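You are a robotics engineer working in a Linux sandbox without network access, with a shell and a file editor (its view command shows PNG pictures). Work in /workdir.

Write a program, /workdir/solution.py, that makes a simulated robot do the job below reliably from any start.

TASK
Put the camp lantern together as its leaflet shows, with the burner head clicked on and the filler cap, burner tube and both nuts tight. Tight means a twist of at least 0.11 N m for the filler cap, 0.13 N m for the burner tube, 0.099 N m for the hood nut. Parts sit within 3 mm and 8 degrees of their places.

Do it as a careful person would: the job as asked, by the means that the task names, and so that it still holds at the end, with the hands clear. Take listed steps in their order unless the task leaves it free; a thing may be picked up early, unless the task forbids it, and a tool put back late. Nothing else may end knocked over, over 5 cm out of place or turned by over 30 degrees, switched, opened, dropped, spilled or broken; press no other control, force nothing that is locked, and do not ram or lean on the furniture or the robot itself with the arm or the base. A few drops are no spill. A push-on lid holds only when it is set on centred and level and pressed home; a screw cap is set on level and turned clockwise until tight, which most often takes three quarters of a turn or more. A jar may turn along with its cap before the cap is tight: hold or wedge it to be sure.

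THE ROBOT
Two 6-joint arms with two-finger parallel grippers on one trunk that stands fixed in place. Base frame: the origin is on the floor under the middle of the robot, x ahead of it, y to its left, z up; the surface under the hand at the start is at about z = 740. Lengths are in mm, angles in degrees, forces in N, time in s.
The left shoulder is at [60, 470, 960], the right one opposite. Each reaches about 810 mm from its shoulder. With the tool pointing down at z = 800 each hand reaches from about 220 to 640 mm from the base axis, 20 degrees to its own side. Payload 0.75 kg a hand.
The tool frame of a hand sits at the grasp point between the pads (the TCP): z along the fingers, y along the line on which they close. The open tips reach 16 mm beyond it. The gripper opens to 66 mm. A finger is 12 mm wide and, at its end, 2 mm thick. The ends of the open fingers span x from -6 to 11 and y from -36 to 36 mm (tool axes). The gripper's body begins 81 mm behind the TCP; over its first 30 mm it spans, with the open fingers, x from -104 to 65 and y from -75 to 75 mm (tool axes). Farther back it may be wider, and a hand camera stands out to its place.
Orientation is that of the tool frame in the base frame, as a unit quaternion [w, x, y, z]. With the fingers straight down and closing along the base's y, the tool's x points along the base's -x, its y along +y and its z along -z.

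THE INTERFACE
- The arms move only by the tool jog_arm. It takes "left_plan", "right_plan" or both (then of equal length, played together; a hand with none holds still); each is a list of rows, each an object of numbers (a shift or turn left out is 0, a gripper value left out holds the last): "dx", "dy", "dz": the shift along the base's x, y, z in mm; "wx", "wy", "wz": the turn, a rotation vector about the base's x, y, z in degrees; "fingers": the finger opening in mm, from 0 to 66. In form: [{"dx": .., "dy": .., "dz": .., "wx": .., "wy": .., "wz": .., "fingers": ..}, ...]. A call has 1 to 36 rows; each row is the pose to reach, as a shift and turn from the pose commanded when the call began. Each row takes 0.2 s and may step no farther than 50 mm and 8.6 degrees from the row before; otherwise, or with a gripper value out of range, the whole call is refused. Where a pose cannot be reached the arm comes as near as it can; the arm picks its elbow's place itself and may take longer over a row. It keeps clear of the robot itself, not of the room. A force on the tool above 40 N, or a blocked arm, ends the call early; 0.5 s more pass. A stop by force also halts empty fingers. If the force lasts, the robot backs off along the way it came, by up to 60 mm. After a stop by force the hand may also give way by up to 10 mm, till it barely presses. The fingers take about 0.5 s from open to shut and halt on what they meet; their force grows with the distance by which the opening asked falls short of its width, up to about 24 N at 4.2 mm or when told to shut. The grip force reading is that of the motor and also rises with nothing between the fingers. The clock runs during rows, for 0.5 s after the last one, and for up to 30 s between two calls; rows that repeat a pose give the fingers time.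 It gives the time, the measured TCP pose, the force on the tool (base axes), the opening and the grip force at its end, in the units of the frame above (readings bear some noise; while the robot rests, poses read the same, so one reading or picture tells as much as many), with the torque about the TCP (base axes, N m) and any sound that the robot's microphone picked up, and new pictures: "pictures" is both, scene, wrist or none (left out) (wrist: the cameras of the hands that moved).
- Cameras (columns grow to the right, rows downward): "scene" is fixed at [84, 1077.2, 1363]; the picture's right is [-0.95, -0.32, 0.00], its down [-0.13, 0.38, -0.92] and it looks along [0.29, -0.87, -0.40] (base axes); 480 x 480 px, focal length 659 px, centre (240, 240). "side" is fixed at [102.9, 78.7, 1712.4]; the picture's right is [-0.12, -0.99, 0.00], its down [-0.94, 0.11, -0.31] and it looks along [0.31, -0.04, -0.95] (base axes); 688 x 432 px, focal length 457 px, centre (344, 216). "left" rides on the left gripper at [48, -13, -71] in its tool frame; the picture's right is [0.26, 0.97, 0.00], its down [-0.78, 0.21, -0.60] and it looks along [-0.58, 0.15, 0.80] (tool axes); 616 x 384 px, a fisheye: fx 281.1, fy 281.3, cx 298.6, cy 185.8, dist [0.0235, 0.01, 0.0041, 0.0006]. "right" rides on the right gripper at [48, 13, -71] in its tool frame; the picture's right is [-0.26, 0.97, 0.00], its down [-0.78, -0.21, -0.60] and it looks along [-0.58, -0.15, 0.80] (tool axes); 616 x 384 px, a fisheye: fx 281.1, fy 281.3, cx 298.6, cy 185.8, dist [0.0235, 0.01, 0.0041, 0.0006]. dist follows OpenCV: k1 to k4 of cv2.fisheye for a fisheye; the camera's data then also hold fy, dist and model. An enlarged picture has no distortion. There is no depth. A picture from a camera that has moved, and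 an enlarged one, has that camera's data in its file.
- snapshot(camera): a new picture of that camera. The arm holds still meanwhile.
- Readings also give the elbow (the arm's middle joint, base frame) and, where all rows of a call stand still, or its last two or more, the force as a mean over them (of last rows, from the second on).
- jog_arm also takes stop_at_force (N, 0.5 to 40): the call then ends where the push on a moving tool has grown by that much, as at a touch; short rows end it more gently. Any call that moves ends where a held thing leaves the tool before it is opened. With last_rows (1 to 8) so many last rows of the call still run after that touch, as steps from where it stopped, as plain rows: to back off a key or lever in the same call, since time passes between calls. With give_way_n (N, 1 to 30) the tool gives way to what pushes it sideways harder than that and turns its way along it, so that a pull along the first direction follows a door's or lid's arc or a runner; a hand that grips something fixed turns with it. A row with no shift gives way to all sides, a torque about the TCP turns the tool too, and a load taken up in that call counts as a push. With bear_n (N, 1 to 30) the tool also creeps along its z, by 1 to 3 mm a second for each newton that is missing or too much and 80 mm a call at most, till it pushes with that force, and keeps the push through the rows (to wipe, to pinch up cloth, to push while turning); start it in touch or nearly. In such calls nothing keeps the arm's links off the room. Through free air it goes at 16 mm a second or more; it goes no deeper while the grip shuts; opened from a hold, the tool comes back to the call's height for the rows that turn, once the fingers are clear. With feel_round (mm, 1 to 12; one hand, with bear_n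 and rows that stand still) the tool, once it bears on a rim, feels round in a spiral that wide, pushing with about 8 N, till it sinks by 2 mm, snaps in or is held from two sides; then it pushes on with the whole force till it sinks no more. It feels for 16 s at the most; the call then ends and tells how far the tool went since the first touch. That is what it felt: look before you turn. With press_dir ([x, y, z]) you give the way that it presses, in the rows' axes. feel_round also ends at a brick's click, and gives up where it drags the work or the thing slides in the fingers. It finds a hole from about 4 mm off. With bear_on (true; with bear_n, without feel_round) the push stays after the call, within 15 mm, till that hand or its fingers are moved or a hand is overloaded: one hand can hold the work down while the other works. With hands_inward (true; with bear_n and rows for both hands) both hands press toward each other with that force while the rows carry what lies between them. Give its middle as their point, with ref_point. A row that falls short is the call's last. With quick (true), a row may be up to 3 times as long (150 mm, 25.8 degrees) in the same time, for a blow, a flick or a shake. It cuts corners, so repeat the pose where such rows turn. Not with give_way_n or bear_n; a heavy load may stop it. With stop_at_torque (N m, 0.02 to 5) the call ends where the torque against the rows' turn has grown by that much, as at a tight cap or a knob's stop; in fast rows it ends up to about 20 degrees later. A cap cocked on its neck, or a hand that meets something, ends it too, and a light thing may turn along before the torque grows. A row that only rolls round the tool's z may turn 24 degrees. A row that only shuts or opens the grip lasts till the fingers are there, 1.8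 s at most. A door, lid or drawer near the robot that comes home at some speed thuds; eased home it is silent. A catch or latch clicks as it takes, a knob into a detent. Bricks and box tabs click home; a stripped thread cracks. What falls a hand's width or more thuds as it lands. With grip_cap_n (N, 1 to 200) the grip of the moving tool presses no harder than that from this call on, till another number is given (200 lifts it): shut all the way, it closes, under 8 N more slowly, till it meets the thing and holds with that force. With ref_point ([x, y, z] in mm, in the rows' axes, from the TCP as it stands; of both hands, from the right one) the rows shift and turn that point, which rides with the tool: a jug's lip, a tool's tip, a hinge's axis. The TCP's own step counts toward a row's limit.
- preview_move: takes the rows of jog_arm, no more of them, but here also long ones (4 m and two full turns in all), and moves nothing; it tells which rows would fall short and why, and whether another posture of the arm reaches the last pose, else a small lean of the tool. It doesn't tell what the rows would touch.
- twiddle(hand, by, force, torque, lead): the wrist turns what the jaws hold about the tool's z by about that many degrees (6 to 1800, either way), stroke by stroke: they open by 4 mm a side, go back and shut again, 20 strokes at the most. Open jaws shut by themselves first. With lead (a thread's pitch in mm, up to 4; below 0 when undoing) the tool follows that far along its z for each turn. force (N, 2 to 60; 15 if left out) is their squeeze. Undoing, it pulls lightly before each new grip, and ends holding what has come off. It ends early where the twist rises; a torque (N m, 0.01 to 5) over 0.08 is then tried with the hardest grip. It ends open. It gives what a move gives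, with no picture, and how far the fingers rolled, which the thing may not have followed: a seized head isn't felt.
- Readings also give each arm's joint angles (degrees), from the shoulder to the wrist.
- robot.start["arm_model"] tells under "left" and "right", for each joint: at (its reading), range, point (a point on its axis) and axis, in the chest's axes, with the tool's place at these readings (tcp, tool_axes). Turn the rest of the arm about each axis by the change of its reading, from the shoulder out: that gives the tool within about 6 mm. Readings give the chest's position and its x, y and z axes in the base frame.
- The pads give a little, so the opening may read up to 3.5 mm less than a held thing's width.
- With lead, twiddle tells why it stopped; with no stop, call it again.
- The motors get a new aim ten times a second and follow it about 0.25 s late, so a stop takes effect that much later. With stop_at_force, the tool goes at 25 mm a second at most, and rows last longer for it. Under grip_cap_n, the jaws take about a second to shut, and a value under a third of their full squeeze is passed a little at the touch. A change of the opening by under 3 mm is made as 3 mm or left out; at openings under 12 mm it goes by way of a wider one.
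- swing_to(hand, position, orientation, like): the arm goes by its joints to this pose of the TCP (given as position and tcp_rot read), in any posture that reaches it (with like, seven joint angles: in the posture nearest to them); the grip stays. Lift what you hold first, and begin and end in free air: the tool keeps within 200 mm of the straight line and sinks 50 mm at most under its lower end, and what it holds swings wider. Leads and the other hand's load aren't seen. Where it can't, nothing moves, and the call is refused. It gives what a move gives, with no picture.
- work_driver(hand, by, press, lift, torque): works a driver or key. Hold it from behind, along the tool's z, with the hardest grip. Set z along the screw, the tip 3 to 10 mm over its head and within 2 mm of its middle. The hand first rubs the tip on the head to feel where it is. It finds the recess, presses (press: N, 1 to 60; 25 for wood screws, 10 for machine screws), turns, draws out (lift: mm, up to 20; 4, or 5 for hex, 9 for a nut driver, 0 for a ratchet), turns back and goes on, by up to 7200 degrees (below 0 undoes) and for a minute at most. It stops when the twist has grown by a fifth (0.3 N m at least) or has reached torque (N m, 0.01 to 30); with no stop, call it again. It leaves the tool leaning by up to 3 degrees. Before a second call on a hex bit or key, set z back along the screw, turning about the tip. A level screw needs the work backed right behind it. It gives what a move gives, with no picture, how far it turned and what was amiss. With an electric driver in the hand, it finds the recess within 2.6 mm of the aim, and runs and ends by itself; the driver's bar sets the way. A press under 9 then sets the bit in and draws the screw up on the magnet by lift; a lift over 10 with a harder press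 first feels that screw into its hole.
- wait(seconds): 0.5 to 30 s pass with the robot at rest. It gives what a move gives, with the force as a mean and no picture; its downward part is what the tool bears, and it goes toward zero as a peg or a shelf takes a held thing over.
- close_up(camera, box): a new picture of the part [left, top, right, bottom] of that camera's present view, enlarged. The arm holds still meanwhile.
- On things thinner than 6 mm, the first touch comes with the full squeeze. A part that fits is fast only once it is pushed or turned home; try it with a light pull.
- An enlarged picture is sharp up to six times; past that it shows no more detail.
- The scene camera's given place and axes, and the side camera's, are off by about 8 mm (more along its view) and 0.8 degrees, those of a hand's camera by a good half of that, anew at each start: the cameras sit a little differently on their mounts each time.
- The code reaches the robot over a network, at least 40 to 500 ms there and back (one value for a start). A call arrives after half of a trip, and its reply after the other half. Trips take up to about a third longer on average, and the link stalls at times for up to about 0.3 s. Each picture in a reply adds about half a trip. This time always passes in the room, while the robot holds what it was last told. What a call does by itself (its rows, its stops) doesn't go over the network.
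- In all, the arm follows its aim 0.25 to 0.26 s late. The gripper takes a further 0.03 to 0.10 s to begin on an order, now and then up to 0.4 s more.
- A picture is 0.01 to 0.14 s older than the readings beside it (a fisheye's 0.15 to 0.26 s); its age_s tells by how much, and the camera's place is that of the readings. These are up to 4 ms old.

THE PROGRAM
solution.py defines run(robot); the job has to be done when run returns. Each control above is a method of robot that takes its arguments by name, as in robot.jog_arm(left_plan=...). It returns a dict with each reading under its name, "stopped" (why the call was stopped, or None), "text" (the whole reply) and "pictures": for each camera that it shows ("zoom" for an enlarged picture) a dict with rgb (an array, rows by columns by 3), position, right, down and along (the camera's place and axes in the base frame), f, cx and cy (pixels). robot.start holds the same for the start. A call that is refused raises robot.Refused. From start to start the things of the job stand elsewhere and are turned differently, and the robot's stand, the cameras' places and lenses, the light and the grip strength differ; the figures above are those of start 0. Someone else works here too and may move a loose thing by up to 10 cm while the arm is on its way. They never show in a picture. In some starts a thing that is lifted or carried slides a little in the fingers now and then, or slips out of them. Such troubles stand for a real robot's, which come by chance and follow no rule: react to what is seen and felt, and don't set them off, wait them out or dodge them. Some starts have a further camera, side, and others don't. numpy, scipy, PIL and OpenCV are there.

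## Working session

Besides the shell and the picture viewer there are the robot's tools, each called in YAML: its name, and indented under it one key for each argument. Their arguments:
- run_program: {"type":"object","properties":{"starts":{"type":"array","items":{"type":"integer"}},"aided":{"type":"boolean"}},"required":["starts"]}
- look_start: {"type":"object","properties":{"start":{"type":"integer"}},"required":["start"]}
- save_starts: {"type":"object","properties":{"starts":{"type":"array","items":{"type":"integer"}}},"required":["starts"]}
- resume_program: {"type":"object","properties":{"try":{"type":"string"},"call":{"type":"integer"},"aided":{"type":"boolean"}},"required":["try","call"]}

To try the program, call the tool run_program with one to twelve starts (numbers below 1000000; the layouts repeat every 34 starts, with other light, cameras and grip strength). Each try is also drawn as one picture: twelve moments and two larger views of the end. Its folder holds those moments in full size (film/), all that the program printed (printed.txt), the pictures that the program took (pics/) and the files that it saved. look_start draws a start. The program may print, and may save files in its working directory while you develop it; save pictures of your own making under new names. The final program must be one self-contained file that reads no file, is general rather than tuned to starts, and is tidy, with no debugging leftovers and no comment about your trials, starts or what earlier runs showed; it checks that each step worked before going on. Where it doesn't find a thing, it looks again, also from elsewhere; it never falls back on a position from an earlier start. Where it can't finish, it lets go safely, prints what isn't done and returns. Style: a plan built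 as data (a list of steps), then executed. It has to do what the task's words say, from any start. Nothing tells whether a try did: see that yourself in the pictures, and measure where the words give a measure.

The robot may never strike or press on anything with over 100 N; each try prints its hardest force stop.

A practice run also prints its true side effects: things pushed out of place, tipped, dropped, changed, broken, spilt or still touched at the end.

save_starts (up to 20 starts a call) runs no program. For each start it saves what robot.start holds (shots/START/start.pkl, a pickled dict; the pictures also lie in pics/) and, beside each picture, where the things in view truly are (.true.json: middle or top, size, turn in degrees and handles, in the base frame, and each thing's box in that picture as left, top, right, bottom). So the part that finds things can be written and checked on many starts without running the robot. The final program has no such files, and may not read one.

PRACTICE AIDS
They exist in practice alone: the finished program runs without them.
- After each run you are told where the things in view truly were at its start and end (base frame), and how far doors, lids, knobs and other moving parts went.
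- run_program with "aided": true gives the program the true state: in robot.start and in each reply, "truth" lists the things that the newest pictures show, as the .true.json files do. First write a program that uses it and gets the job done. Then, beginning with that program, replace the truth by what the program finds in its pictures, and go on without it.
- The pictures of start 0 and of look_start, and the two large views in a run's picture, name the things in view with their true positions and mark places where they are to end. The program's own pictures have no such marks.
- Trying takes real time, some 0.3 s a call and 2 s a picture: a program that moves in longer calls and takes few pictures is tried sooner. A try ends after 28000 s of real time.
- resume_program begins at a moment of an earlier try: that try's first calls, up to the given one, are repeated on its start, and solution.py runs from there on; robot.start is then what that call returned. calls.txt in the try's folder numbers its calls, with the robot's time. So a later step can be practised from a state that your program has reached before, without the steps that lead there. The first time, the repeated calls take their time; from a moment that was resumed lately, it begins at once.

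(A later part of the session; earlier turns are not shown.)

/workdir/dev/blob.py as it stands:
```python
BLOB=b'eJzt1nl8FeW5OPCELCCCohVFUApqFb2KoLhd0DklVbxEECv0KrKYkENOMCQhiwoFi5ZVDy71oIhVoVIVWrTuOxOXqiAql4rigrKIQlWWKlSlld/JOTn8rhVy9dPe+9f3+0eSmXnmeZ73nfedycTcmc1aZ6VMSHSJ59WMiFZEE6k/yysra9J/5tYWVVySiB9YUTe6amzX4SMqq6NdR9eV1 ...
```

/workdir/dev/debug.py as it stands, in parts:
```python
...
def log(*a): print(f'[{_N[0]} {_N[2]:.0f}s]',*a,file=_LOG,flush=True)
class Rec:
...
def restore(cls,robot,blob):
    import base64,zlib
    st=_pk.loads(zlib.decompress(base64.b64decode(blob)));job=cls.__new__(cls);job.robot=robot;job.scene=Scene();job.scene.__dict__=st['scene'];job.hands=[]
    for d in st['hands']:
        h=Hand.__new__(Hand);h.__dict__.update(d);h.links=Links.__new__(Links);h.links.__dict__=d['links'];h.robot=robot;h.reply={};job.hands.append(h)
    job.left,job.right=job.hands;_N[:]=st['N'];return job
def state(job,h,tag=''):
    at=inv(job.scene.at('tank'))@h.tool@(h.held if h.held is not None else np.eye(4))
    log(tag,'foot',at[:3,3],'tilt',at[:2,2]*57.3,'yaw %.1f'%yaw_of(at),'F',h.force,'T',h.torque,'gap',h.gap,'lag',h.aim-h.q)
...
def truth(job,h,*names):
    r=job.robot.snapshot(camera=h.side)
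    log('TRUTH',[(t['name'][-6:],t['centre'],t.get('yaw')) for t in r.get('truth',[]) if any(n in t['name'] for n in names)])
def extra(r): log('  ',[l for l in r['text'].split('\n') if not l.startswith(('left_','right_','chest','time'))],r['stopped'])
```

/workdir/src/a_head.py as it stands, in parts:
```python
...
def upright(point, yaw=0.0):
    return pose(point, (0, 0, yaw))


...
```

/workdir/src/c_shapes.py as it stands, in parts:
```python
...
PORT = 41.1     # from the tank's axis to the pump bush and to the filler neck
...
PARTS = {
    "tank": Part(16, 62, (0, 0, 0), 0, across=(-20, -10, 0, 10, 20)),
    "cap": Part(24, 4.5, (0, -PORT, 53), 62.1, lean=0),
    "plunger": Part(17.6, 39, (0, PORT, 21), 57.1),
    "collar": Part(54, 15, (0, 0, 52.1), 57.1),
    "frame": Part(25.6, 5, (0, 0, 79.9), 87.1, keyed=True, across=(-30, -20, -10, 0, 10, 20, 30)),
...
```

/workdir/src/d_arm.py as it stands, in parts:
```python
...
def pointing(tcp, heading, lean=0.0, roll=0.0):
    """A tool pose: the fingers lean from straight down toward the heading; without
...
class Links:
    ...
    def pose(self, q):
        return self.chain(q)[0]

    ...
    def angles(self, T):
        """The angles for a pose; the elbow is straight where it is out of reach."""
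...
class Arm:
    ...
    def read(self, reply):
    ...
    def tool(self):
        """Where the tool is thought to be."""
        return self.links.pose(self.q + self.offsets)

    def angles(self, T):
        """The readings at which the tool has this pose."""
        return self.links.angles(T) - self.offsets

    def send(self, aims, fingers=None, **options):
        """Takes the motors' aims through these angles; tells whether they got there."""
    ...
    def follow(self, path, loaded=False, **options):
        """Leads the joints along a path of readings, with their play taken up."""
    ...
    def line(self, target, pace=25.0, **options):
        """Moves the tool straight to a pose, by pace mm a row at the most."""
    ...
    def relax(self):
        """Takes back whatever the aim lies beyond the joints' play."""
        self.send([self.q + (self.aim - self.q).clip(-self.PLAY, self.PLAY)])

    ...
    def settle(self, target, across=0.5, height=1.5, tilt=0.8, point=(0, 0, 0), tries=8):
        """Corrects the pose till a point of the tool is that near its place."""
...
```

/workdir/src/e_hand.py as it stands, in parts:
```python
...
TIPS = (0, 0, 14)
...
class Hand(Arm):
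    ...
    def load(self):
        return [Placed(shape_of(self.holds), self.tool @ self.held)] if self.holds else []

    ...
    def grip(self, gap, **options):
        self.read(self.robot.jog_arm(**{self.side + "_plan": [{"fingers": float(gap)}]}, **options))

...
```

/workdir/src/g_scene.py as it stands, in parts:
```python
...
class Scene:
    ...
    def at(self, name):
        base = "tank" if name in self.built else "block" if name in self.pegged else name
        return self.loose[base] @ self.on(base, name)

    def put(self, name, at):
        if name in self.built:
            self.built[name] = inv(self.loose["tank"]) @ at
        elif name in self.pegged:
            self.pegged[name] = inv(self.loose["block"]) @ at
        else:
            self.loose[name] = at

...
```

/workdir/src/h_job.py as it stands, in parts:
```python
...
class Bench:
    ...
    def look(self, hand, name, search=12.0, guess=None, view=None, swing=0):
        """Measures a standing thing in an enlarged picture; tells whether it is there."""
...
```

```bash
cd /workdir; cat src/g_scene.py src/h_job.py
```

```text
# ------------------------------------------------------- room for the hands

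@lru_cache(None)
def skin_of(name):
    points = Placed(shape_of(name)).skin()
    return points[np.unique(np.round(points / 3), axis=0, return_index=True)[1]]


@lru_cache(None)
def bulk(side, gap):
    """The hand as convex solids: two finger tips, two fingers, and its body."""
    middle = box((11.5, -9), (1, 10), (0,))
    tips = box((8.3, -2.1), (0, 2), (16.3,)) + middle
    rest = middle + box((21, -24), (6, 25), (-40,)) + box((29, -29), (6, 28), (-55, -81))
    y = -13 if side == "left" else 13
    body = [box((-32, 32), (-75, 75), (-81, -111)), box((-104, -32), (-32, 32), (-85, -140)),
            box((40, 66), (y - 14, y + 14), (-66, -111)), box((-45, 45), (-45, 45), (-111, -230))]
    return [Hull(c, plain=True) for c in both_fingers(tips, gap) + both_fingers(rest, gap) + body]


def gap_to(hull, points):
    return (points @ hull.planes[:, :3].T + hull.planes[:, 3]).max(1).min(initial=99)


class Scene:
    """Where the things stand, and which of them are on the tank."""

    def __init__(self):
        self.loose, self.built, self.back = {}, {}, np.inf
        self.pegged = {name: pose(at) for name, at in ON_BLOCK.items()}

    def on(self, base, name):
        return np.eye(4) if name == base else {**self.built, **self.pegged}[name]

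    def at(self, name):
        base = "tank" if name in self.built else "block" if name in self.pegged else name
        return self.loose[base] @ self.on(base, name)

    def put(self, name, at):
        if name in self.built:
            self.built[name] = inv(self.loose["tank"]) @ at
        elif name in self.pegged:
            self.pegged[name] = inv(self.loose["block"]) @ at
        else:
            self.loose[name] = at

    def remove(self, name):
        for places in self.loose, self.built, self.pegged:
            places.pop(name, None)

    def names(self, *without):
        pegged = self.pegged if "block" in self.loose else ()
        return [name for name in [*self.loose, *self.built, *pegged] if name not in without]

    def placed(self, name):
        return Placed(shape_of(name), self.at(name))

    def points(self, *without):
        return np.vstack([apply(self.at(name), skin_of(name)) for name in self.names(*without)])

    def clearance(self, side, tool, gap, points, load=None):
        """How far the hand and its load keep from the points, the table and the back."""
        near = apply(inv(tool), points[norm(points - apply(tool, (0, 0, -70))) < 190])
        hulls, least = bulk(side, round(gap)) + ([load] if load else []), 40.0
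        for k, hull in enumerate(hulls):
            x, _, z = apply(tool, hull.corners).T
            gap = min(gap_to(hull, near), z.min() - TABLE, (self.back + 0.5 * (z - TABLE) - x).min())
            least = min(least, gap + (9 if k < 2 else 0))
        return least


def grip_pose(name, heading, lean):
    """The tool's pose in a part's own frame."""
    tool = pointing((0, 0, 0), heading, lean)
    tool[:3, 3] = -apply(tool, (3.1 * lean / 50, 0, 16.2 - 3 * lean / 50))
    tool[2, 3] += PARTS[name].tips - apply(tool, (8.1, 0, 16.2))[2]
    return tool


def opening(name):
    return min(PARTS[name].width + 16, 66)


def headings(name):
    across = PARTS[name].across
    return np.arange(0, 360, 10) if across is None else np.r_[across, np.add(across, 180)]


def merit(scene, hand, tools, gap, points, own=None):
    """How well a hand fits at all of these poses; below 0 it does not."""
    angles = [hand.angles(tool) for tool in tools]
    room = min(hand.links.room(q) for q in angles)
    if room < 0:
        return room - 50
    clear = min(scene.clearance(hand.side, tool, gap, points) for tool in tools)
    if own is not None:
        clear = min(clear, *(gap_to(hull, own) + 4 for hull in bulk(hand.side, round(gap))[4:]))
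    if clear < 3:
        return clear - 3
    return 10 + min(clear, 16) + 0.6 * min(room, 12) - abs(angles[0][3]) / 20 - abs(angles[0][5]) / 90


def ways_to_take(scene, hand, name):
    """(merit, heading, lean) of every grip that the hand can take on a part."""
    at, points = scene.at(name), scene.points(name)
    for lean in np.arange(0, PARTS[name].lean + 1, 10):
        for heading in headings(name):
            grip = grip_pose(name, heading, lean)
            tools = [at @ grip, at @ grip @ pose((0, 0, -20)), at @ grip @ pose((0, 0, -40)),
                     pose((0, 0, 35)) @ at @ grip]
            value = merit(scene, hand, tools, opening(name), points, apply(inv(grip), skin_of(name)))
            if value > 0:
                yield value - 0.12 * lean, heading, lean


def ways_to_seat(scene, hand, name, grip):
    """(merit, pose on the tank) for the ways in which a part in this grip can be set on."""
    part, tank, points = PARTS[name], scene.at("tank"), scene.points(name)
    rise = max(part.entry + 25 - part.seat[2], 0)
    for yaw in (0, 180) if part.keyed else range(0, 360, 10):
        seat = upright(part.seat, yaw)
        tools = [pose((0, 0, z)) @ tank @ seat @ grip for z in np.linspace(0, rise, 3)]
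        yield merit(scene, hand, tools, min(part.width + 8, 66), points), seat


def best_grip(scene, hands, name):
    """The hand, and its grip, that can both take a part and set it on; else None."""
    best, part = (0, None), PARTS[name]
    for hand in hands:
        known = {}
        for value, heading, lean in ways_to_take(scene, hand, name):
            key, grip = (lean, heading * part.keyed), grip_pose(name, heading, lean)
            if key not in known:
                known[key] = max(v for v, _ in ways_to_seat(scene, hand, name, grip))
            if known[key] > 0 and value + known[key] > best[0]:
                best = value + known[key], (hand, grip)
    return best[1]


# -------------------------------------------------------- a way for the tank

FRONT, LEFT = 225.0, 315.0      # nothing is put nearer to the robot, or farther left


class Floor:
    """A grid over the part of the table where the things lie."""

    def __init__(self):
        self.xy = np.stack(np.meshgrid(np.arange(250, 700, 5.0), np.arange(-290, 320, 5.0)), -1)

    def distance(self, points, shift=(0, 0)):
        """From each cell to the nearest of these points."""
        return cKDTree(points[:, :2]).query(self.xy + shift)[0] if len(points) else self.xy[..., 0]

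    def tank_room(self, points, yaws):
        knobs = [self.distance(points, spin("z", yaw)[:2, 0] * -63) - 14 for yaw in yaws]
        return np.min([self.distance(points) - 59, *knobs], 0)

    def ways(self, start, toll):
        """The cost of the cheapest way to each cell, and the cell before it on that way."""
        index = np.arange(toll.size).reshape(toll.shape)[2:-2, 2:-2].ravel()
        steps = [(a, b) for a in range(-2, 3) for b in range(-2, 3) if np.gcd(a, b) == 1]
        ends = np.concatenate([index + a * toll.shape[1] + b for a, b in steps])
        begins = np.tile(index, len(steps))
        length = np.repeat([5 * np.hypot(*step) for step in steps], len(index))
        graph = coo_matrix((length * (toll.flat[begins] + toll.flat[ends]) / 2, (begins, ends)),
                           (toll.size,) * 2)
        return csgraph.dijkstra(graph, indices=norm(self.xy - start).argmin(),
                                return_predecessors=True)


def tank_way(scene, left, right):
    """The way along which to slide the tank, its yaw at the end, and the parts in that way."""
    floor, tank, plans = Floor(), scene.at("tank"), []
    movable = scene.names("tank", "block", *ON_BLOCK)
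    for yaw in (-20.0, -55.0):
        yaws = np.linspace(yaw_of(tank), yaw, 3)
        points = scene.points("tank", *movable)
        fixed, last = floor.tank_room(points, yaws[:2]), floor.tank_room(points, yaws)
        rooms = {n: floor.tank_room(apply(scene.at(n), skin_of(n)), yaws) for n in movable}
        toll = 0.3 + np.maximum(18 - fixed, 0) ** 2 / 100 + 100 * (fixed < 0)
        toll += sum(np.clip(16 - room, 0, 10) / 12 for room in rooms.values())
        cost, before = floor.ways(tank[:2, 3], toll)
        port = spin("z", yaw)[:2, 1] * PORT
        far = np.max([norm(floor.xy + s * port - left.links.shoulder[:2]) for s in (-1, 1)], 0)
        other = norm(floor.xy - right.links.shoulder[:2])
        cost = (cost.reshape(toll.shape) + 2 * abs(yaw - yaw_of(tank))
                + 2 * np.maximum(far - 520, 0) + 40 * np.maximum(far - 555, 0)
                + 2 * np.clip(other - 570, 0, 150) + 20 * np.maximum(15 - last, 0)
                + 1000 * ((floor.xy[..., 0] < FRONT + 60) | (floor.xy[..., 1] > LEFT - 60))
                + sum(4 * np.clip(35 - room, 0, 25) for room in rooms.values())
                + sum(4 * np.maximum(125 - norm(floor.xy - scene.at(n)[:2, 3]), 0)
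                      for n in ("tube", "head", "nut 1", "nut 2")))
        cells = [cost.argmin()]
        while before[cells[-1]] >= 0:
            cells.append(before[cells[-1]])
        blocking = [n for n, room in rooms.items() if room.flat[cells[0]] < 15
                    or room.flat[cells].min() < min(7, room.flat[cells[-1]] - 3)]
        plans.append((cost.min(), floor.xy.reshape(-1, 2)[cells[::-1]], yaw, blocking))
    return min(plans, key=lambda plan: plan[0])[1:]


def free_spots(scene, hand, name, way=()):
    """Places near a hand where a part can be put aside, the best first."""
    floor, radius = Floor(), norm(skin_of(name)[:, :2]).max()
    room = floor.distance(scene.points(name)) - radius
    if len(way):
        room = np.minimum(room, floor.distance(np.array(way)) - radius - 72)
    reach = norm(floor.xy - hand.links.shoulder[:2])
    worth = (3 * np.minimum(room, 60) - np.maximum(abs(reach - 430) - 40, 0)
             - 0.1 * norm(floor.xy - scene.at(name)[:2, 3]))
    worth[(room < 15) | (floor.xy[..., 0] < FRONT + radius + 10)] = -np.inf
    for _ in range(12):
        k = np.unravel_index(worth.argmax(), worth.shape)
        if np.isfinite(worth[k]):
            yield np.array([*floor.xy[k], TABLE])
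        worth[norm(floor.xy - floor.xy[k]) < 35] = -np.inf


# ----------------------------------------------------- looking and carrying

# Poses of the left hand from which the table is searched; the right one mirrors them.
LOOKOUTS = [((370, 190, 980), -5, 22), ((350, 170, 1000), 0, -12), ((390, 40, 960), -25, 22),
            ((450, 250, 960), -10, 15), ((300, 260, 960), -35, 0), ((470, 100, 960), -10, 25)]
SWINGS = {"tank": 180, "block": 10, "frame": 90, "hood": 90}     # of the things that aren't round
REST = ((270, 380, 1010), -10, 0)


def mirrored(hand, point, heading, lean):
    side = 1 if hand.side == "left" else -1
    return pointing(np.multiply(point, (1, side, 1)), side * heading, lean)


def middle_of(name):
    z = skin_of(name)[:, 2]
    return np.array([0, 0, (z.min() + z.max()) / 2])


class Bench:
    """The two hands at the table: what they see, and how they fetch things."""

    def __init__(self, robot):
        self.robot, self.scene = robot, Scene()
        self.left, self.right = self.hands = [Hand(robot, side) for side in ("left", "right")]

    def group(self, name):
        """A thing and the parts that ride on it."""
        scene = self.scene
        riders = {"tank": scene.built, "block": scene.pegged}.get(name, ())
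        return [name, *riders]

    def look(self, hand, name, search=12.0, guess=None, view=None, swing=0):
        """Measures a standing thing in an enlarged picture; tells whether it is there."""
        scene, names = self.scene, self.group(name)
        at = scene.at(name) if guess is None else guess
        solids = [Placed(shape_of(n), scene.on(name, n), lines=n == name or n != "globe")
                  for n in names]
        others = [scene.placed(n) for n in scene.names(*names)] + hand.load()
        if view is None:
            points = apply(at, Placed(solids).skin()[::3])
            view = hand.zoom(np.vstack([points + s * (search + 3) * a
                                        for s in (-1, 1) for a in np.eye(3)[:2]]))
        if name == "globe":
            view = view.by_blueness()
        swing = min(swing, SWINGS.get(name, -1))
        found = hand.measure(view, solids, at, search, others, middle_of(name),
                             np.arange(-swing, swing + 1, 10) if swing >= 0 else ())
        self.note(name, view, solids, others, found)
        if found.share < (0.45 if name == "globe" else 0.6) or found.count < 40:
            return False
        scene.put(name, hand.learn(found))
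        return True

    def note(self, *a):
        pass

    def search(self, hand, view, names):
        """Looks for these things in a wide picture; gives those that it did not find."""
        scene, missing = self.scene, []
        for name in names:
            taken = [(scene.at(n)[:3, 3], 65 if n == "block" else LOOKS[kind_of(n)][1])
                     for n in scene.names(name)]
            for guess in candidates(view, name, taken):
                points = apply(guess, skin_of(name)[::5])
                if view.shows(points) > 0.75 and self.look(hand, name, 25, guess, swing=180):
                    break
            else:
                missing.append(name)
        return missing

    def find(self, names, hands=None):
        """Searches the table from one place after the other."""
        for lookout in LOOKOUTS:
            for hand in hands or self.hands:
                if names:
                    self.travel(hand, mirrored(hand, *lookout))
                    if not hand.measured:
                        hand.find_fingers()
                    names = self.search(hand, hand.snapshot(), names)
        if names:
            raise Trouble("cannot find the " + ", ".join(names))

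    def raised(self, hand, tool, height):
        """The angles that hold the tool this high, nearer to the shoulder if need be."""
        tool = pose((0, 0, max(height - tool[2, 3], 0))) @ tool
        inward = unit((hand.links.shoulder - tool[:3, 3]) * (1, 1, 0))
        return next((q for q in (hand.angles(pose(d * inward) @ tool) for d in range(0, 150, 3))
                     if q[2] > 15), hand.angles(tool))

    def travel(self, hand, target):
        """Takes a hand up, over what is in its way, and down to a pose."""
        for other in self.hands:
            if other is not hand and not other.resting and target[1, 3] * other.sign > -150:
                self.rest(other)
        hand.resting = False
        here, scene = hand.tool, self.scene
        points = scene.points() if scene.names() else np.zeros((0, 3))
        load = Hull(apply(hand.held, skin_of(hand.holds)), True) if hand.holds else None

        def clear(q):
            return scene.clearance(hand.side, hand.links.pose(q + hand.offsets), hand.gap, points, load)

        def column(tool, top):
            return [self.raised(hand, tool, z)
                    for z in np.linspace(tool[2, 3], top, int(max(top - tool[2, 3], 0) / 22) + 2)]

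        ways = []
        for top in min(here[2, 3], target[2, 3]) + np.arange(0, 260, 20):
            up, down = column(here, top), column(target, top)[::-1]
            count = int(max(norm(change(hand.links.pose(up[-1]), hand.links.pose(down[0]))[:3]) / 25,
                            abs(up[-1] - down[0]).max() / 6.5)) + 2
            over = list(np.linspace(up[-1], down[0], count))
            least = min(map(clear, over))
            ways.append((min(least, 14) - top / 1000, up + over[1:-1] + down))
            if least > 14 or least > min(map(clear, (hand.q, down[-1]))) - 1.5 and count < 4:
                break
        if not hand.follow(max(ways, key=lambda way: way[0])[1]):
            raise Trouble("the " + hand.side + " hand was stopped on its way")

    def rest(self, hand):
        self.travel(hand, mirrored(hand, *REST))
        hand.resting = True

    def survey(self):
        self.find(["tank", "block", "hood", "frame", "collar", "mantle", "globe"])
        self.scene.back = self.scene.points()[:, 0].max() + 15

    def reach_for(self, hand, name, grip):
        """Brings the open fingers round a thing, by sight."""
        scene = self.scene
        hand.grip(opening(name))
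        hover = grip @ pose((0, 0, -38))
        self.travel(hand, scene.at(name) @ hover)
        for _ in range(3):
            if name in scene.pegged:
                self.look(hand, "block")
            before = scene.at(name)
            if not self.look(hand, name, 6 if name in scene.pegged else 14):
                raise Lost(name)
            if not PARTS[name].across and not PARTS[name].keyed:
                scene.put(name, upright(scene.at(name)[:3, 3], yaw_of(before)))
            shift, turn = hand.error(scene.at(name) @ hover)
            if norm(shift) < 7 and norm(turn) < 3:
                break
            hand.line(scene.at(name) @ hover)
        target = scene.at(name) @ grip
        hand.line(target @ pose((0, 0, -18)), 10)
        hand.settle(target @ pose((0, 0, -18)), 1.5, 3, 1.5, TIPS)
        hand.line(target, 6)
        hand.settle(target, 1.0, 1.0, 0.8, TIPS, 5)

    def close_on(self, hand, name):
        part = PARTS[name]
        hand.grip(0, grip_cap_n=part.squeeze)
        if abs(hand.gap - part.width) > 4:
            raise Trouble(f"the fingers closed to {hand.gap:.0f} mm on the {name}")

    def take(self, hand, name, grip):
        scene, part = self.scene, PARTS[name]
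        self.reach_for(hand, name, grip)
        self.close_on(hand, name)
        held = inv(hand.tool) @ scene.at(name)
        held[1, 3] -= apply(held, (0, 0, part.tips))[1]
        hand.holds, hand.held = name, held
        lift = 12 + (34 if name == "plunger" else 12)
        scene.remove(name)
        hand.line(pose((0, 0, lift)) @ hand.tool, 6)
        self.see_load(hand)

    def see_load(self, hand):
        """Measures how the part lies in the fingers."""
        name = hand.holds
        points = apply(hand.tool @ hand.held, skin_of(name))
        view = hand.zoom(np.vstack([points + 5 * s * a for s in (-1, 1) for a in np.eye(3)]))
        if name == "globe":
            view = view.by_blueness()
        axes = np.kron(np.eye(2), view.tool[:3, :3])
        doubt = axes @ spread(1.2, 0.4, 1.2, 1.5, 2, 3 if PARTS[name].keyed else 1) @ axes.T
        found = fit(view, shape_of(name), view.tool @ hand.held, doubt, 4, (), (0, 0, PARTS[name].tips))
        self.note("held " + name, view, shape_of(name), [], found)
        hand.held = inv(view.tool) @ found.at

    def slide_tank(self):
        """Slides the tank by its post to where the hands can work on it from above."""
        scene = self.scene
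        way, yaw, blocking = tank_way(scene, *self.hands)
        for name in blocking:
            self.put_aside(name, way)
        for _ in range(10):
            at = scene.at("tank")
            way = way[norm(way - at[:2, 3]).argmin():]
            if norm(way[-1] - at[:2, 3]) < 9 and abs(wrap(yaw - yaw_of(at))) < 10:
                return
            self.slide(way, yaw)
        raise Trouble("the tank does not slide to its place")

    def slide(self, way, yaw):
        """One pull, as far along the way as one grip allows."""
        scene, best = self.scene, (-1, None)
        at, points = scene.at("tank"), scene.points("tank")
        length = np.r_[0, np.cumsum(norm(np.diff(way, axis=0)))]
        stops = np.linspace(0, length[-1], int(length[-1] / 20) + 3)
        for hand in self.hands:
            for value, heading, lean in ways_to_take(scene, hand, "tank"):
                grip = grip_pose("tank", heading, lean)
                tools = [upright([*(np.interp(s, length, c) for c in way.T), TABLE],
                                 yaw_of(at) + t * wrap(yaw - yaw_of(at))) @ grip
                         for s, t in zip(stops, np.linspace(0, 1, len(stops)))]
                fits = np.cumprod([merit(scene, hand, [tool], 16, points) > 17 for tool in tools])
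                value += 30 * fits.mean()
                if fits.sum() > 1 and value > best[0]:
                    best = value, (hand, grip, tools[1:min(fits.sum(), 9)])
        if best[1] is None:
            raise Trouble("no hand can slide the tank")
        hand, grip, tools = best[1]
        self.reach_for(hand, "tank", grip)
        self.close_on(hand, "tank")
        hand.follow([hand.angles(tool) for tool in tools], loaded=True)
        scene.put("tank", flat(hand.tool @ inv(grip)))
        self.let_go(hand, "tank")
        if not self.look(hand, "tank", 15, swing=20):
            self.find(["tank"], [hand])

    def let_go(self, hand, name):
        hand.relax()
        hand.grip(opening(name))
        hand.holds = None
        path = [hand.angles(hand.tool @ pose((0, 0, -d))) for d in (5, 12, 20, 29, 38)]
        hand.follow(path[:1] + [q for q in path[1:] if q[2] > 8])

    def line_up(self, hand, name):
        """Brings a held part over its seat; gives its pose on the tank."""
        scene, part = self.scene, PARTS[name]
        grip = inv(hand.held)
        _, seat = max(ways_to_seat(scene, hand, name, grip), key=lambda way: way[0])

        def tool(height):
            return scene.at("tank") @ pose((0, 0, height - seat[2, 3])) @ seat @ inv(hand.held)

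        self.travel(hand, tool(part.entry + 22))
        if not self.look(hand, "tank", 12):
            raise Lost("tank")
        self.see_load(hand)
        hand.line(tool(part.entry + 8), 6)
        self.look(hand, "tank", 3)
        hand.line(tool(part.entry + 3), 3)
        hand.settle(tool(part.entry + 3), point=hand.held[:3, 3])
        return seat
```

```bash
cd /workdir; cat dev/debug.py dev/x4.py dev/ck.py dev/build.sh dev/o.sh dev/mont.py
```

```text
# ---- dev only
import pickle as _pk, time as _tm, traceback as _tb
np.set_printoptions(suppress=True,linewidth=220,precision=2)
_LOG=open('out.txt','w'); _N=[0,0,0.0]; _FITS=[]
def log(*a): print(f'[{_N[0]} {_N[2]:.0f}s]',*a,file=_LOG,flush=True)
class Rec:
    def __init__(s,r): s.r=r; s.start=r.start; s.Refused=r.Refused
    def __getattr__(s,n):
        def f(**k):
            _N[0]+=1
            try: out=getattr(s.r,n)(**k)
            except s.Refused as e: log('REFUSED',n,e); raise
            _N[2]=out.get('time',_N[2])
            if out.get('stopped'): log('stopped',n,out['stopped'])
            if out.get('sound') or out.get('sounds'): log('SOUND',out.get('sound'),out.get('sounds'))
            open('replies.txt','a').write(f"--- {_N[0]} {n} { {a:(b if not a.endswith('plan') else len(b)) for a,b in k.items()} }\n{out.get('text')}\n")
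            return out
        return f
def keep(tag,view,**k):
    """saves a picture with its camera for offline work"""
    d=dict(tag=tag,call=_N[0],png=cv2.imencode('.png',view.rgb)[1],f=view.f,centre=view.centre,dist=view.dist,at=view.at,tool=getattr(view,'tool',None),**k)
    _pk.dump(d,open('views.pkl','ab'))
def _note(self,tag,view,solids,others,found):
    t=Placed(solids,found.at); x,_,_=view.visible_edges(t,others,7.0); im=view.rgb.copy()
    for u in view.project(x): cv2.circle(im,(int(u[0]*8),int(u[1]*8)),7,(255,0,255),-1,cv2.LINE_AA,3)
    cv2.imwrite(f"v{_N[0]:04d}_{tag.replace(' ','_')}.jpg",im[::-1,::-1,::-1])
    st=getattr(found,'step',None)
    log('look',tag,'share %.2f n %d'%(found.share,found.count),'at',found.at[:3,3],'%.1f'%yaw_of(found.at),'step',st if st is not None else '')
    keep(tag,view,found=found.at,share=found.share,gap=[h.gap for h in self.hands if norm(h.tool[:3,3]-view.tool[:3,3])<9][0],built=dict(self.scene.built),pegged=dict(self.scene.pegged),hands=[(h.q,h.offsets,h.holds,h.held) for h in self.hands])
Bench.note=_note
def _wrap(cls,name,after=None):
    old=getattr(cls,name)
    def f(self,*a,**k):
        r=old(self,*a,**k); after(self,r,*a,**k); return r
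    setattr(cls,name,f)
_wrap(Hand,'find_fingers',lambda s,r:log('fingers',s.side,s.measured,s.mount[:3,3]))
_wrap(Hand,'learn',lambda s,r,f:log('   offsets',s.side,s.offsets,'at',r[:3,3]))
_wrap(Arm,'settle',lambda s,r,T,*a,**k:log('settle',r,*s.error(T,TIPS)))
_wrap(Hand,'grip',lambda s,r,g,**k:log('grip',g,'->',s.gap,s.reply[s.side+'_grip_force']))
_wrap(Bench,'see_load',lambda s,r,h:log('held',h.holds,apply(h.held,(0,0,PARTS[h.holds].tips)),h.held[:3,2]*57.3))
def save(job,tag):
    st=dict(scene=job.scene.__dict__,hands=[{k:v for k,v in h.__dict__.items() if k not in('robot','links','reply')}|{'links':h.links.__dict__} for h in job.hands],N=list(_N))
    _pk.dump(st,open(f'ck_{tag}.pkl','wb')); log('CHECKPOINT',tag)
def restore(cls,robot,blob):
    import base64,zlib
    st=_pk.loads(zlib.decompress(base64.b64decode(blob)));job=cls.__new__(cls);job.robot=robot;job.scene=Scene();job.scene.__dict__=st['scene'];job.hands=[]
    for d in st['hands']:
        h=Hand.__new__(Hand);h.__dict__.update(d);h.links=Links.__new__(Links);h.links.__dict__=d['links'];h.robot=robot;h.reply={};job.hands.append(h)
    job.left,job.right=job.hands;_N[:]=st['N'];return job
def state(job,h,tag=''):
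    at=inv(job.scene.at('tank'))@h.tool@(h.held if h.held is not None else np.eye(4))
    log(tag,'foot',at[:3,3],'tilt',at[:2,2]*57.3,'yaw %.1f'%yaw_of(at),'F',h.force,'T',h.torque,'gap',h.gap,'lag',h.aim-h.q)
def shot(job,h,tag,r=45):
    v=h.zoom(apply(h.tool,np.array(box((-r,r),(-r,r),(16,)))*.7)); cv2.imwrite(f"v{_N[0]:04d}_{tag}.jpg",v.rgb[::-1,::-1,::-1])
def rel(job,h,tag=''):
    """pose of the load on the tank, by sight alone"""
    sc=job.scene; name=h.holds; names=job.group('tank')
    pts=np.vstack([apply(sc.at('tank'),skin_of('tank')),apply(h.tool@h.held,skin_of(name))])
    v=h.zoom(pts)
    sol=[Placed(shape_of(n),sc.on('tank',n)) for n in names]
    t=fit(v,sol,sc.at('tank'),spread(4,4,3,1,1,3),6,h.load(),(0,0,60))
    axes=np.kron(np.eye(2),v.tool[:3,:3])
    p=fit(v,shape_of(name),v.tool@h.held,axes@spread(1.2,.4,2,1.5,2,1)@axes.T,4,(),(0,0,PARTS[name].tips))
    r=inv(t.at)@p.at
    log(tag,'SIGHT foot',r[:3,3],'tilt',r[:2,2]*57.3,'shares %.2f %.2f'%(t.share,p.share),'tank moved',change(sc.at('tank'),t.at,(0,0,60)),'slip',change(h.held,inv(v.tool)@p.at)[:3])
    im=v.rgb.copy()
    for th,o in((Placed(sol,t.at),h.load()),(Placed(shape_of(name),p.at),[])):
        for u in v.project(v.visible_edges(th,o,7.0)[0]): cv2.circle(im,(int(u[0]*8),int(u[1]*8)),7,(255,0,255),-1,cv2.LINE_AA,3)
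    cv2.imwrite(f"v{_N[0]:04d}_rel.jpg",im[::-1,::-1,::-1])
    return r
def truth(job,h,*names):
    r=job.robot.snapshot(camera=h.side)
    log('TRUTH',[(t['name'][-6:],t['centre'],t.get('yaw')) for t in r.get('truth',[]) if any(n in t['name'] for n in names)])
def extra(r): log('  ',[l for l in r['text'].split('\n') if not l.startswith(('left_','right_','chest','time'))],r['stopped'])
def run(robot):
    robot=Rec(robot); job=restore(Bench,robot,BLOB); hand=job.left; sc=job.scene; part=PARTS['cap']
    try:
        rel(job,hand); hand.relax(); hand.grip(32); hand.holds=None
        sc.built['cap']=pose((0,-PORT,57))
        def roll(a,**k):
            n=int(abs(a)/7)+1; d=np.array([0,0,0,0,0,a])
            return hand.send([hand.aim+d*t/n for t in range(1,n+1)],**k)
        def T(h): return sc.at('tank')@pointing((0,-PORT,61.5+16.2),h)
        h0=-np.degrees(np.arctan2(*(inv(sc.at('tank'))@hand.tool)[[0,1],1])); log('heading',h0)
        for k in range(9):
            hand.follow([hand.angles(T(h)) for h in np.linspace(h0,-90+50,12)]); h0=-140
            job.look(hand,'tank',4); hand.settle(T(-40),0.6,1.5,1,TIPS,4); hand.grip(0); state(job,hand,'shut')
            out=[]
            for j in range(5):
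                ok=roll(20); out.append(hand.torque@hand.tool[:3,2])
            log('torques',np.array(out)); state(job,hand,'end'); truth(job,hand,'cap','tank')
            hand.grip(32)
    except Exception: log(_tb.format_exc()); print(_tb.format_exc()[-300:])
import sys,pickle,zlib,base64,glob
d=glob.glob(f'/workdir/runs/{sys.argv[1]}*')[0]
st=pickle.load(open(f'{d}/ck_{sys.argv[2]}.pkl','rb'))
for h in st['hands']: h['lens']=dict(h['lens'],rgb=h['lens']['rgb']*0)
open('/workdir/dev/blob.py','w').write('BLOB=%r\n'%base64.b64encode(zlib.compress(pickle.dumps(st))))
print(d.split('/')[-1],'call',st['N'][0])
#!/bin/bash
# build.sh [extra files]: src/*.py (+ extras) -> solution.py
cd /workdir; cat src/*.py "$@" > solution.py; python3 -m py_compile solution.py && wc -l solution.py
#!/bin/bash
# o.sh run [from-pattern]: compact log
sed -n "/${2:-.}/,\$p" /workdir/runs/$1*/out.txt | grep -v -e offsets -e settle | sed 's/  */ /g; s/\[ /[/g; s/ \]/]/g' | cut -c1-${3:-170}
import sys
from PIL import Image, ImageDraw
def mont(files,out,cols=2,rot=False,scale=1.0,label=True):
    ims=[Image.open(f).convert('RGB') for f in files]
    if rot: ims=[i.rotate(180) for i in ims]
    if scale!=1: ims=[i.resize((int(i.width*scale),int(i.height*scale)),Image.LANCZOS) for i in ims]
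    w=max(i.width for i in ims);h=max(i.height for i in ims)
    rows=(len(ims)+cols-1)//cols
    M=Image.new('RGB',(w*cols,h*rows))
    for k,i in enumerate(ims):
        if label: ImageDraw.Draw(i).text((3,3),files[k].split('/')[-1],fill=(255,255,0))
        M.paste(i,((k%cols)*w,(k//cols)*h))
    M.save(out)
if __name__=='__main__':
    import argparse
    a=argparse.ArgumentParser();a.add_argument('f',nargs='+');a.add_argument('-c',type=int,default=2);a.add_argument('-r',action='store_true');a.add_argument('-s',type=float,default=1);a.add_argument('-o',default='/workdir/dev/m.png')
    a=a.parse_args(); mont(a.f,a.o,a.c,a.r,a.s)
```

View /workdir/start0/pics/000_scene.png

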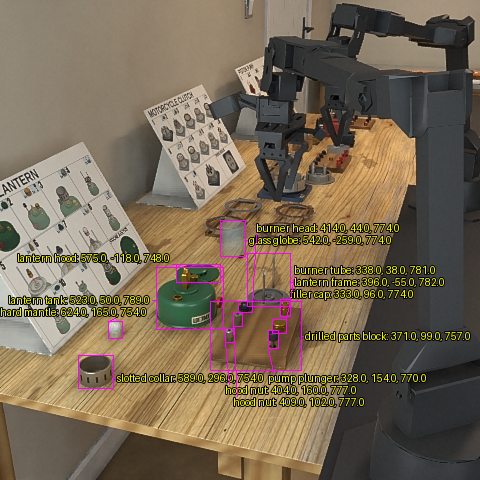

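```bash
cd /workdir; ls runs/029*; dev/o.sh 029 . 200 | tail -40; tail -30 runs/029*/replies.txt; ls pics | head; ls shots/1 shots/1/pics
```

```text
calls.txt
film
film.png
out.txt
pics
printed.txt
replies.txt
solution.py
v0134_rel.jpg
v0139_tank.jpg
v0152_tank.jpg
v0165_tank.jpg
v0178_tank.jpg
v0193_tank.jpg
v0206_tank.jpg
v0218_tank.jpg
v0233_tank.jpg
v0248_tank.jpg
views.pkl
[183 240s] shut foot [2.2 -42.89 58.11] tilt [-1.05 -0.7] yaw -40.2 F [-0.6 3.9 1.9] T [0.06 -0.05 0.02] gap 22.9 lag [-0.06 1.06 -0.2 0.08 -0.15 -0.2]
[188 246s] torques [-0.07 -0.03 -0.09 -0.08 -0.09]
[188 246s] end foot [-1.92 -43.88 57.57] tilt [-0.64 0.42] yaw -139.6 F [-1.7 5. 4.4] T [0.18 0.1 0.09] gap 22.9 lag [0.16 0.72 0.34 0.09 -1.11 0.61]
[189 246s] TRUTH [('er cap', [281.0, 2.0, 803.0], 143.0), ('n tank', [289.0, 43.0, 789.0], -111.0)]
[190 248s] grip 32 -> 31.9 0.0
[193 254s] look tank share 0.69 n 895 at [290.82 35.58 739.97] -22.5 step [0.05 -0.7 -0.03 -0.01 0.01 0.15]
[196 259s] grip 0 -> 22.9 31.0
[196 259s] shut foot [0.8 -41.07 58.17] tilt [-0.53 -1.15] yaw -39.7 F [-1.1 2.9 3.] T [-0.12 -0.05 -0.03] gap 22.9 lag [-0.08 1.12 -0.31 0.14 0.17 -0.06]
[201 265s] torques [-0.05 -0.05 -0.04 -0.05 -0.04]
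[201 265s] end foot [-1.37 -41.11 57.58] tilt [-0.55 -0.21] yaw -139.2 F [-1.9 4.9 2.4] T [0.03 -0.06 0.04] gap 23.0 lag [0.09 0.76 0.25 -0.29 -0.62 0.79]
[202 265s] TRUTH [('er cap', [280.0, 3.0, 802.0], 43.0), ('n tank', [289.0, 44.0, 789.0], -112.0)]
[203 266s] grip 32 -> 32.0 0.0
[206 273s] look tank share 0.67 n 871 at [290.82 36.2 739.96] -23.0 step [-0.01 0.65 -0.04 -0.02 -0. -0.54]
[208 276s] grip 0 -> 22.7 31.0
[208 276s] shut foot [1.13 -41.68 59.08] tilt [-0.6 -0.91] yaw -39.4 F [3.5 -7.9 0.1] T [0.26 -0.1 -0.03] gap 22.7 lag [0.03 -1.18 0.3 -0.03 -0.09 -0.04]
[213 282s] torques [-0.02 -0.06 -0.02 -0.06 -0.02]
[213 282s] end foot [-1.89 -41.02 59.92] tilt [-0.48 0.38] yaw -139.4 F [-1.8 2.9 -0.8] T [-0.11 -0.09 0.02] gap 22.7 lag [0.06 -1.1 0.32 -0.1 -0.64 0.08]
[214 282s] TRUTH [('er cap', [280.0, 4.0, 803.0], -58.0), ('n tank', [289.0, 45.0, 790.0], -112.0)]
[215 283s] grip 32 -> 32.7 0.0
[218 290s] look tank share 0.64 n 837 at [290.99 37.35 739.92] -23.5 step [0.17 1.13 -0.08 -0.02 -0.01 -0.48]
[223 297s] grip 0 -> 22.9 31.2
[223 297s] shut foot [0.62 -41.17 57.51] tilt [-0.67 -0.54] yaw -39.9 F [0. 2.9 6.2] T [0.2 0.08 0.02] gap 22.9 lag [-0.12 1.08 0.13 -0.03 -0.06 -0.23]
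[228 303s] torques [-0.02 -0.03 -0.06 -0.03 0.01]
[228 303s] end foot [-0.95 -41.62 57.11] tilt [-0.84 0.97] yaw -139.6 F [0.1 3.2 2.2] T [0.14 -0.02 -0.01] gap 22.9 lag [-0.09 0.97 0.25 -0.14 -0.14 0.22]
[229 303s] TRUTH [('er cap', [280.0, 5.0, 801.0], -157.0), ('n tank', [290.0, 45.0, 789.0], -112.0)]
[230 304s] grip 32 -> 31.9 0.1
[233 311s] look tank share 0.65 n 851 at [290.7 37.33 739.98] -23.7 step [-0.22 -0.1 -0.02 -0. 0. -0.25]
[238 318s] grip 0 -> 22.9 30.5
[238 318s] shut foot [2.49 -42.73 60.17] tilt [-1.18 -0.82] yaw -39.8 F [3.4 -8.3 1.4] T [0.14 0.19 0.06] gap 22.9 lag [-0.13 -1.17 -0.03 0.11 0.12 -0.25]
[243 324s] torques [-0.01 -0. -0.05 -0.07 0.03]
[243 324s] end foot [-1.38 -42.71 61.3] tilt [-1.01 0.59] yaw -139.7 F [-2.3 5.2 -2.4] T [-0.33 -0.1 -0.03] gap 22.9 lag [-0.03 -0.98 -0.15 0.17 -0.35 0.]
[244 324s] TRUTH [('er cap', [280.0, 4.0, 802.0], 103.0), ('n tank', [290.0, 44.0, 790.0], -113.0)]
[245 325s] grip 32 -> 31.9 0.1
[248 332s] look tank share 0.67 n 880 at [291.62 36.53 740.06] -24.0 step [0.91 -0.77 0.06 -0.02 0.03 -0.27]
[253 339s] grip 0 -> 22.7 31.1
[253 339s] shut foot [0.78 -41.53 61.17] tilt [-0.82 -0.77] yaw -39.7 F [6.2 -10.6 0.3] T [0.11 0.14 0.07] gap 22.7 lag [-0.06 -0.95 -0.22 -0.24 0.72 0.15]
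[258 345s] torques [-0.05 -0.04 -0.05 -0.04 -0.07]
[258 345s] end foot [-4.92 -40.5 62.06] tilt [-0.11 0.2] yaw -139.4 F [-1.1 0.4 0.2] T [0.04 0.04 0.07] gap 22.7 lag [0.07 -0.92 -0.1 -0.15 -0.54 0.56]
[259 345s] TRUTH [('er cap', [278.0, 6.0, 802.0], 3.0), ('n tank', [290.0, 46.0, 790.0], -115.0)]
[260 346s] grip 32 -> 32.7 0.0
right_joint angles: [22.7, -26.0, 0.0, 121.8, 0.3, 82.4, 12.6]
right_elbow: [-12.0, -499.9, 1256.1]
left joints allow a turn about the tool's z of: [70.0, -270.0]
chest position: [-0.1, -0.0, 959.9]
chest axes: [[1.0, 0.0, 0.0], [0.0, 1.0, 0.0], [0.0, 0.0, 1.0]]
--- 259 snapshot {'camera': 'left'}
taken
--- 260 jog_arm {'left_plan': 1}
time: 346.0
left_position: [274.9, -1.3, 818.5]
left_tcp_rot: [0.001, 0.994, 0.11, 0.014]
left_contact_force: [-0.4, -0.4, -2.1]
left_mean force: [0.07, 0.72, -3.58]
left_torque: [0.04, 0.08, 0.03]
left_finger_gap: 32.7
left_grip_force: 0.0
left_joint angles: [66.1, 41.6, 0.0, 73.3, -1.7, 64.5, -100.7]
left_elbow: [159.0, 246.9, 1145.0]
right_position: [268.9, -381.8, 1025.4]
right_tcp_rot: [0.014, -0.087, 0.996, 0.007]
right_contact_force: [0.5, 0.4, 0.0]
right_mean force: [-0.18, 0.2, -0.14]
right_torque: [0.0, -0.04, -0.02]
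right_finger_gap: 32.0
right_grip_force: 0.1
right_joint angles: [22.7, -26.0, 0.0, 121.8, 0.3, 82.4, 12.6]
right_elbow: [-12.0, -499.9, 1256.1]
left joints allow a turn about the tool's z of: [70.0, -270.0]
chest position: [-0.1, -0.0, 959.9]
chest axes: [[1.0, 0.0, 0.0], [0.0, 1.0, 0.0], [0.0, 0.0, 1.0]]
shots/1:
pics
start.pkl

shots/1/pics:
000_left.json
000_left.png
000_left.true.json
000_right.json
000_right.png
000_right.true.json
000_scene.json
000_scene.png
000_scene.true.json
000_side.json
000_side.png
000_side.true.json
```

```bash
cd /workdir; python3 -c "
import json
for t in json.load(open('shots/1/pics/000_side.true.json')): print(t)
" | cut -c1-300; cat runs/029*/printed.txt | head -40; cat runs/029*/calls.txt | sed -n '125,140p'
```

```text
time_s
things
125 163.3 s jog_arm
126 164.3 s jog_arm
127 165.3 s jog_arm
128 166.3 s jog_arm
129 167.4 s jog_arm
130 168.4 s jog_arm
131 169.5 s wait
132 169.6 s close_up
133 170.8 s wait
134 170.9 s close_up
135 172.4 s jog_arm
136 173.5 s jog_arm
137 176.9 s jog_arm
138 178.0 s wait
139 178.1 s close_up
140 180.0 s jog_arm
```

```bash
cd /workdir; python3 -c "
import json
for t in json.load(open('shots/1/pics/000_side.true.json'))['things']: print(t)
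" | cut -c1-300; ls start0 start0/pics; ls -la /workdir/pics
```

```text
{'name': 'pump plunger', 'centre': [414.0, 252.0, 770.0], 'size': [18.0, 18.0, 50.0], 'yaw': -123.0, 'tilt': 0, 'foot_top_z': [745.0, 795.0], 'box': [269, 143, 279, 155]}
{'name': 'slotted collar', 'centre': [618.0, 252.0, 754.0], 'size': [54.0, 54.0, 28.0], 'yaw': -97.0, 'tilt': 0, 'foot_top_z': [740.0, 768.0], 'box': [343, 83, 370, 113]}
{'name': 'lantern frame', 'centre': [461.0, -133.0, 782.0], 'size': [84.0, 84.0, 85.0], 'yaw': -63.0, 'tilt': 0, 'foot_top_z': [740.0, 825.0], 'box': [397, 271, 444, 317]}
{'name': 'hard mantle', 'centre': [558.0, 97.0, 754.0], 'size': [24.0, 24.0, 27.0], 'yaw': -71.0, 'tilt': 0, 'foot_top_z': [740.0, 767.0], 'box': [374, 164, 387, 179]}
{'name': 'glass globe', 'centre': [596.0, -284.0, 774.0], 'size': [58.0, 58.0, 68.0], 'yaw': -98.0, 'tilt': 0, 'foot_top_z': [740.0, 808.0], 'box': [509, 294, 554, 330]}
{'name': 'lantern hood', 'centre': [589.0, -169.0, 748.0], 'size': [94.0, 94.0, 16.0], 'yaw': -103.0, 'tilt': 0, 'foot_top_z': [740.0, 756.0], 'box': [456, 243, 507, 293]}
{'name': 'filler cap', 'centre': [383.0, 203.0, 774.0], 'size': [24.0, 24.0, 14.0], 'yaw': -123.0, 'tilt': 0, 'foot_top_z': [767.0, 781.0], 'box': [270, 172, 283, 186]}
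{'name': 'burner tube', 'centre': [352.0, 154.0, 781.0], 'size': [18.0, 18.0, 28.0], 'yaw': -123.0, 'tilt': 0, 'foot_top_z': [767.0, 795.0], 'box': [273, 202, 283, 213]}
{'name': 'burner head', 'centre': [416.0, 113.0, 774.0], 'size': [26.0, 26.0, 14.0], 'yaw': -123.0, 'tilt': 0, 'foot_top_z': [767.0, 781.0], 'box': [311, 198, 325, 211]}
{'name': 'hood nut', 'centre': [478.0, 211.0, 777.0], 'size': [16.0, 15.0, 21.0], 'yaw': -123.0, 'tilt': 0, 'foot_top_z': [767.0, 788.0], 'box': [309, 141, 317, 152]}
{'name': 'hood nut', 'centre': [447.0, 162.0, 777.0], 'size': [16.0, 15.0, 21.0], 'yaw': -123.0, 'tilt': 0, 'foot_top_z': [767.0, 788.0], 'box': [311, 169, 320, 179]}
{'name': 'drilled parts block', 'centre': [415.0, 183.0, 757.0], 'size': [170.0, 130.0, 34.0], 'yaw': -123.0, 'tilt': 0, 'foot_top_z': [740.0, 774.0], 'box': [261, 135, 334, 227]}
{'name': 'lantern tank', 'centre': [523.0, 0.0, 789.0], 'size': [116.0, 130.0, 98.0], 'yaw': -90.0, 'tilt': 0, 'foot_top_z': [740.0, 838.0], 'box': [370, 184, 433, 246]}
start0:
pics

start0/pics:
000_left.json
000_left.png
000_right.json
000_right.png
000_scene.json
000_scene.png
000_side.json
000_side.png
total 8
drwxr-xr-x 2 agent agent 4096 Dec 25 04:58 .
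drwxr-xr-x 9 agent agent 4096 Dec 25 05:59 ..
```

```bash
cd /workdir; cat > dev/x4.py <<'E'
def run(robot):
    robot=Rec(robot); job=restore(Bench,robot,BLOB); hand=job.left; sc=job.scene; part=PARTS['cap']
    try:
        hand.read(robot.start); hand.aim=hand.q.copy(); hand.tracked=False; hand.holds=None
        sc.built['cap']=pose((0,-PORT,54)); sc.put('tank',upright((291,38,740),-25))
        def roll(a,step=7,**k):
            n=int(abs(a)/step)+1; d=np.array([0,0,0,0,0,a])
            return hand.send([hand.aim+d*t/n for t in range(1,n+1)],**k)
        def T(h,z=0): return sc.at('tank')@pointing((0,-PORT,z+60.5+16.2),h)
        hand.line(T(-140,12),5)
        tight=0
        for k in range(10):
            hand.follow([hand.angles(T(h,4)) for h in np.linspace(-140,-90+50,12)])
            job.look(hand,'tank',6,swing=10); hand.line(T(-40),2); hand.settle(T(-40),0.6,2.5,1,TIPS,4); hand.grip(0); state(job,hand,'shut')
            q=hand.q[5]
            if not tight:
                ok=roll(100,stop_at_torque=0.1); log('turned',hand.q[5]-q,'torque',hand.torque@hand.tool[:3,2]); extra(hand.reply)
                tight=not ok
            if tight:
                while hand.q[5]-q<95:
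                    roll(6,3); hand.read(robot.wait(seconds=0.5)); log('at %.1f lag %.2f torque %.2f'%(hand.q[5]-q,hand.aim[5]-hand.q[5],hand.torque@hand.tool[:3,2]),hand.force)
                    if _N[0]%3==0: truth(job,hand,'cap','tank')
                tight+=1
            state(job,hand,'end'); truth(job,hand,'cap','tank')
            hand.relax(); hand.grip(32)
            if tight>2: break
    except Exception: log(_tb.format_exc()); print(_tb.format_exc()[-300:])
E
dev/build.sh dev/debug.py dev/blob.py dev/x4.py; ls runs | tail -3
```

```text
1500 solution.py
027_start1
028_start1
029_start1
```

resume_program:
  try: "029_start1"
  call: 260
  aided: true

```text
start 1: the program ran to its end; ended at 499 s after 136 calls; force stops 0; side effects: none; picture: runs/030_start1/film.png
truly, at the start (base frame, mm): pump plunger middle [414.0, 252.0, 770.0], turned -123.0 degrees; slotted collar middle [618.0, 252.0, 754.0], turned -97.0 degrees; lantern frame middle [461.0, -133.0, 782.0], turned -63.0 degrees; hard mantle middle [558.0, 97.0, 754.0], turned -71.0 degrees; glass globe middle [596.0, -284.0, 774.0], turned -98.0 degrees; lantern hood middle [589.0, -169.0, 748.0], turned -103.0 degrees; filler cap middle [383.0, 203.0, 774.0], turned -123.0 degrees; burner tube middle [352.0, 154.0, 781.0], turned -123.0 degrees; burner head middle [416.0, 113.0, 774.0], turned -123.0 degrees; hood nut middle [478.0, 211.0, 777.0], turned -123.0 degrees; hood nut middle [447.0, 162.0, 777.0], turned -123.0 degrees; drilled parts block middle [415.0, 183.0, 757.0], turned -123.0 degrees; lantern tank middle [523.0, 0.0, 789.0], turned -90.0 degrees
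truly, at the end (base frame, mm): pump plunger middle [414.0, 252.0, 770.0], turned -123.0 degrees; slotted collar middle [618.0, 252.0, 754.0], turned -97.0 degrees; lantern frame middle [461.0, -133.0, 782.0], turned -63.0 degrees; hard mantle middle [558.0, 97.0, 754.0], turned -71.0 degrees; glass globe middle [596.0, -284.0, 774.0], turned -98.0 degrees; lantern hood middle [589.0, -169.0, 748.0], turned -103.0 degrees; filler cap middle [284.0, 16.0, 800.0], turned -6.0 degrees; burner tube middle [352.0, 154.0, 781.0], turned -123.0 degrees; burner head middle [416.0, 113.0, 774.0], turned -123.0 degrees; hood nut middle [478.0, 211.0, 777.0], turned -123.0 degrees; hood nut middle [447.0, 162.0, 777.0], turned -123.0 degrees; lantern tank middle [295.0, -24.0, 789.0], turned 97.0 degrees; drilled parts block middle [415.0, 183.0, 757.0], turned -123.0 degrees; friction plate middle [460.0, -438.0, 754.0], turned -76.0 degrees; long plate rest middle [460.0, -510.0, 746.0], turned -90.0 degrees; friction plate middle [460.0, -582.0, 754.0], turned -90.0 degrees
```

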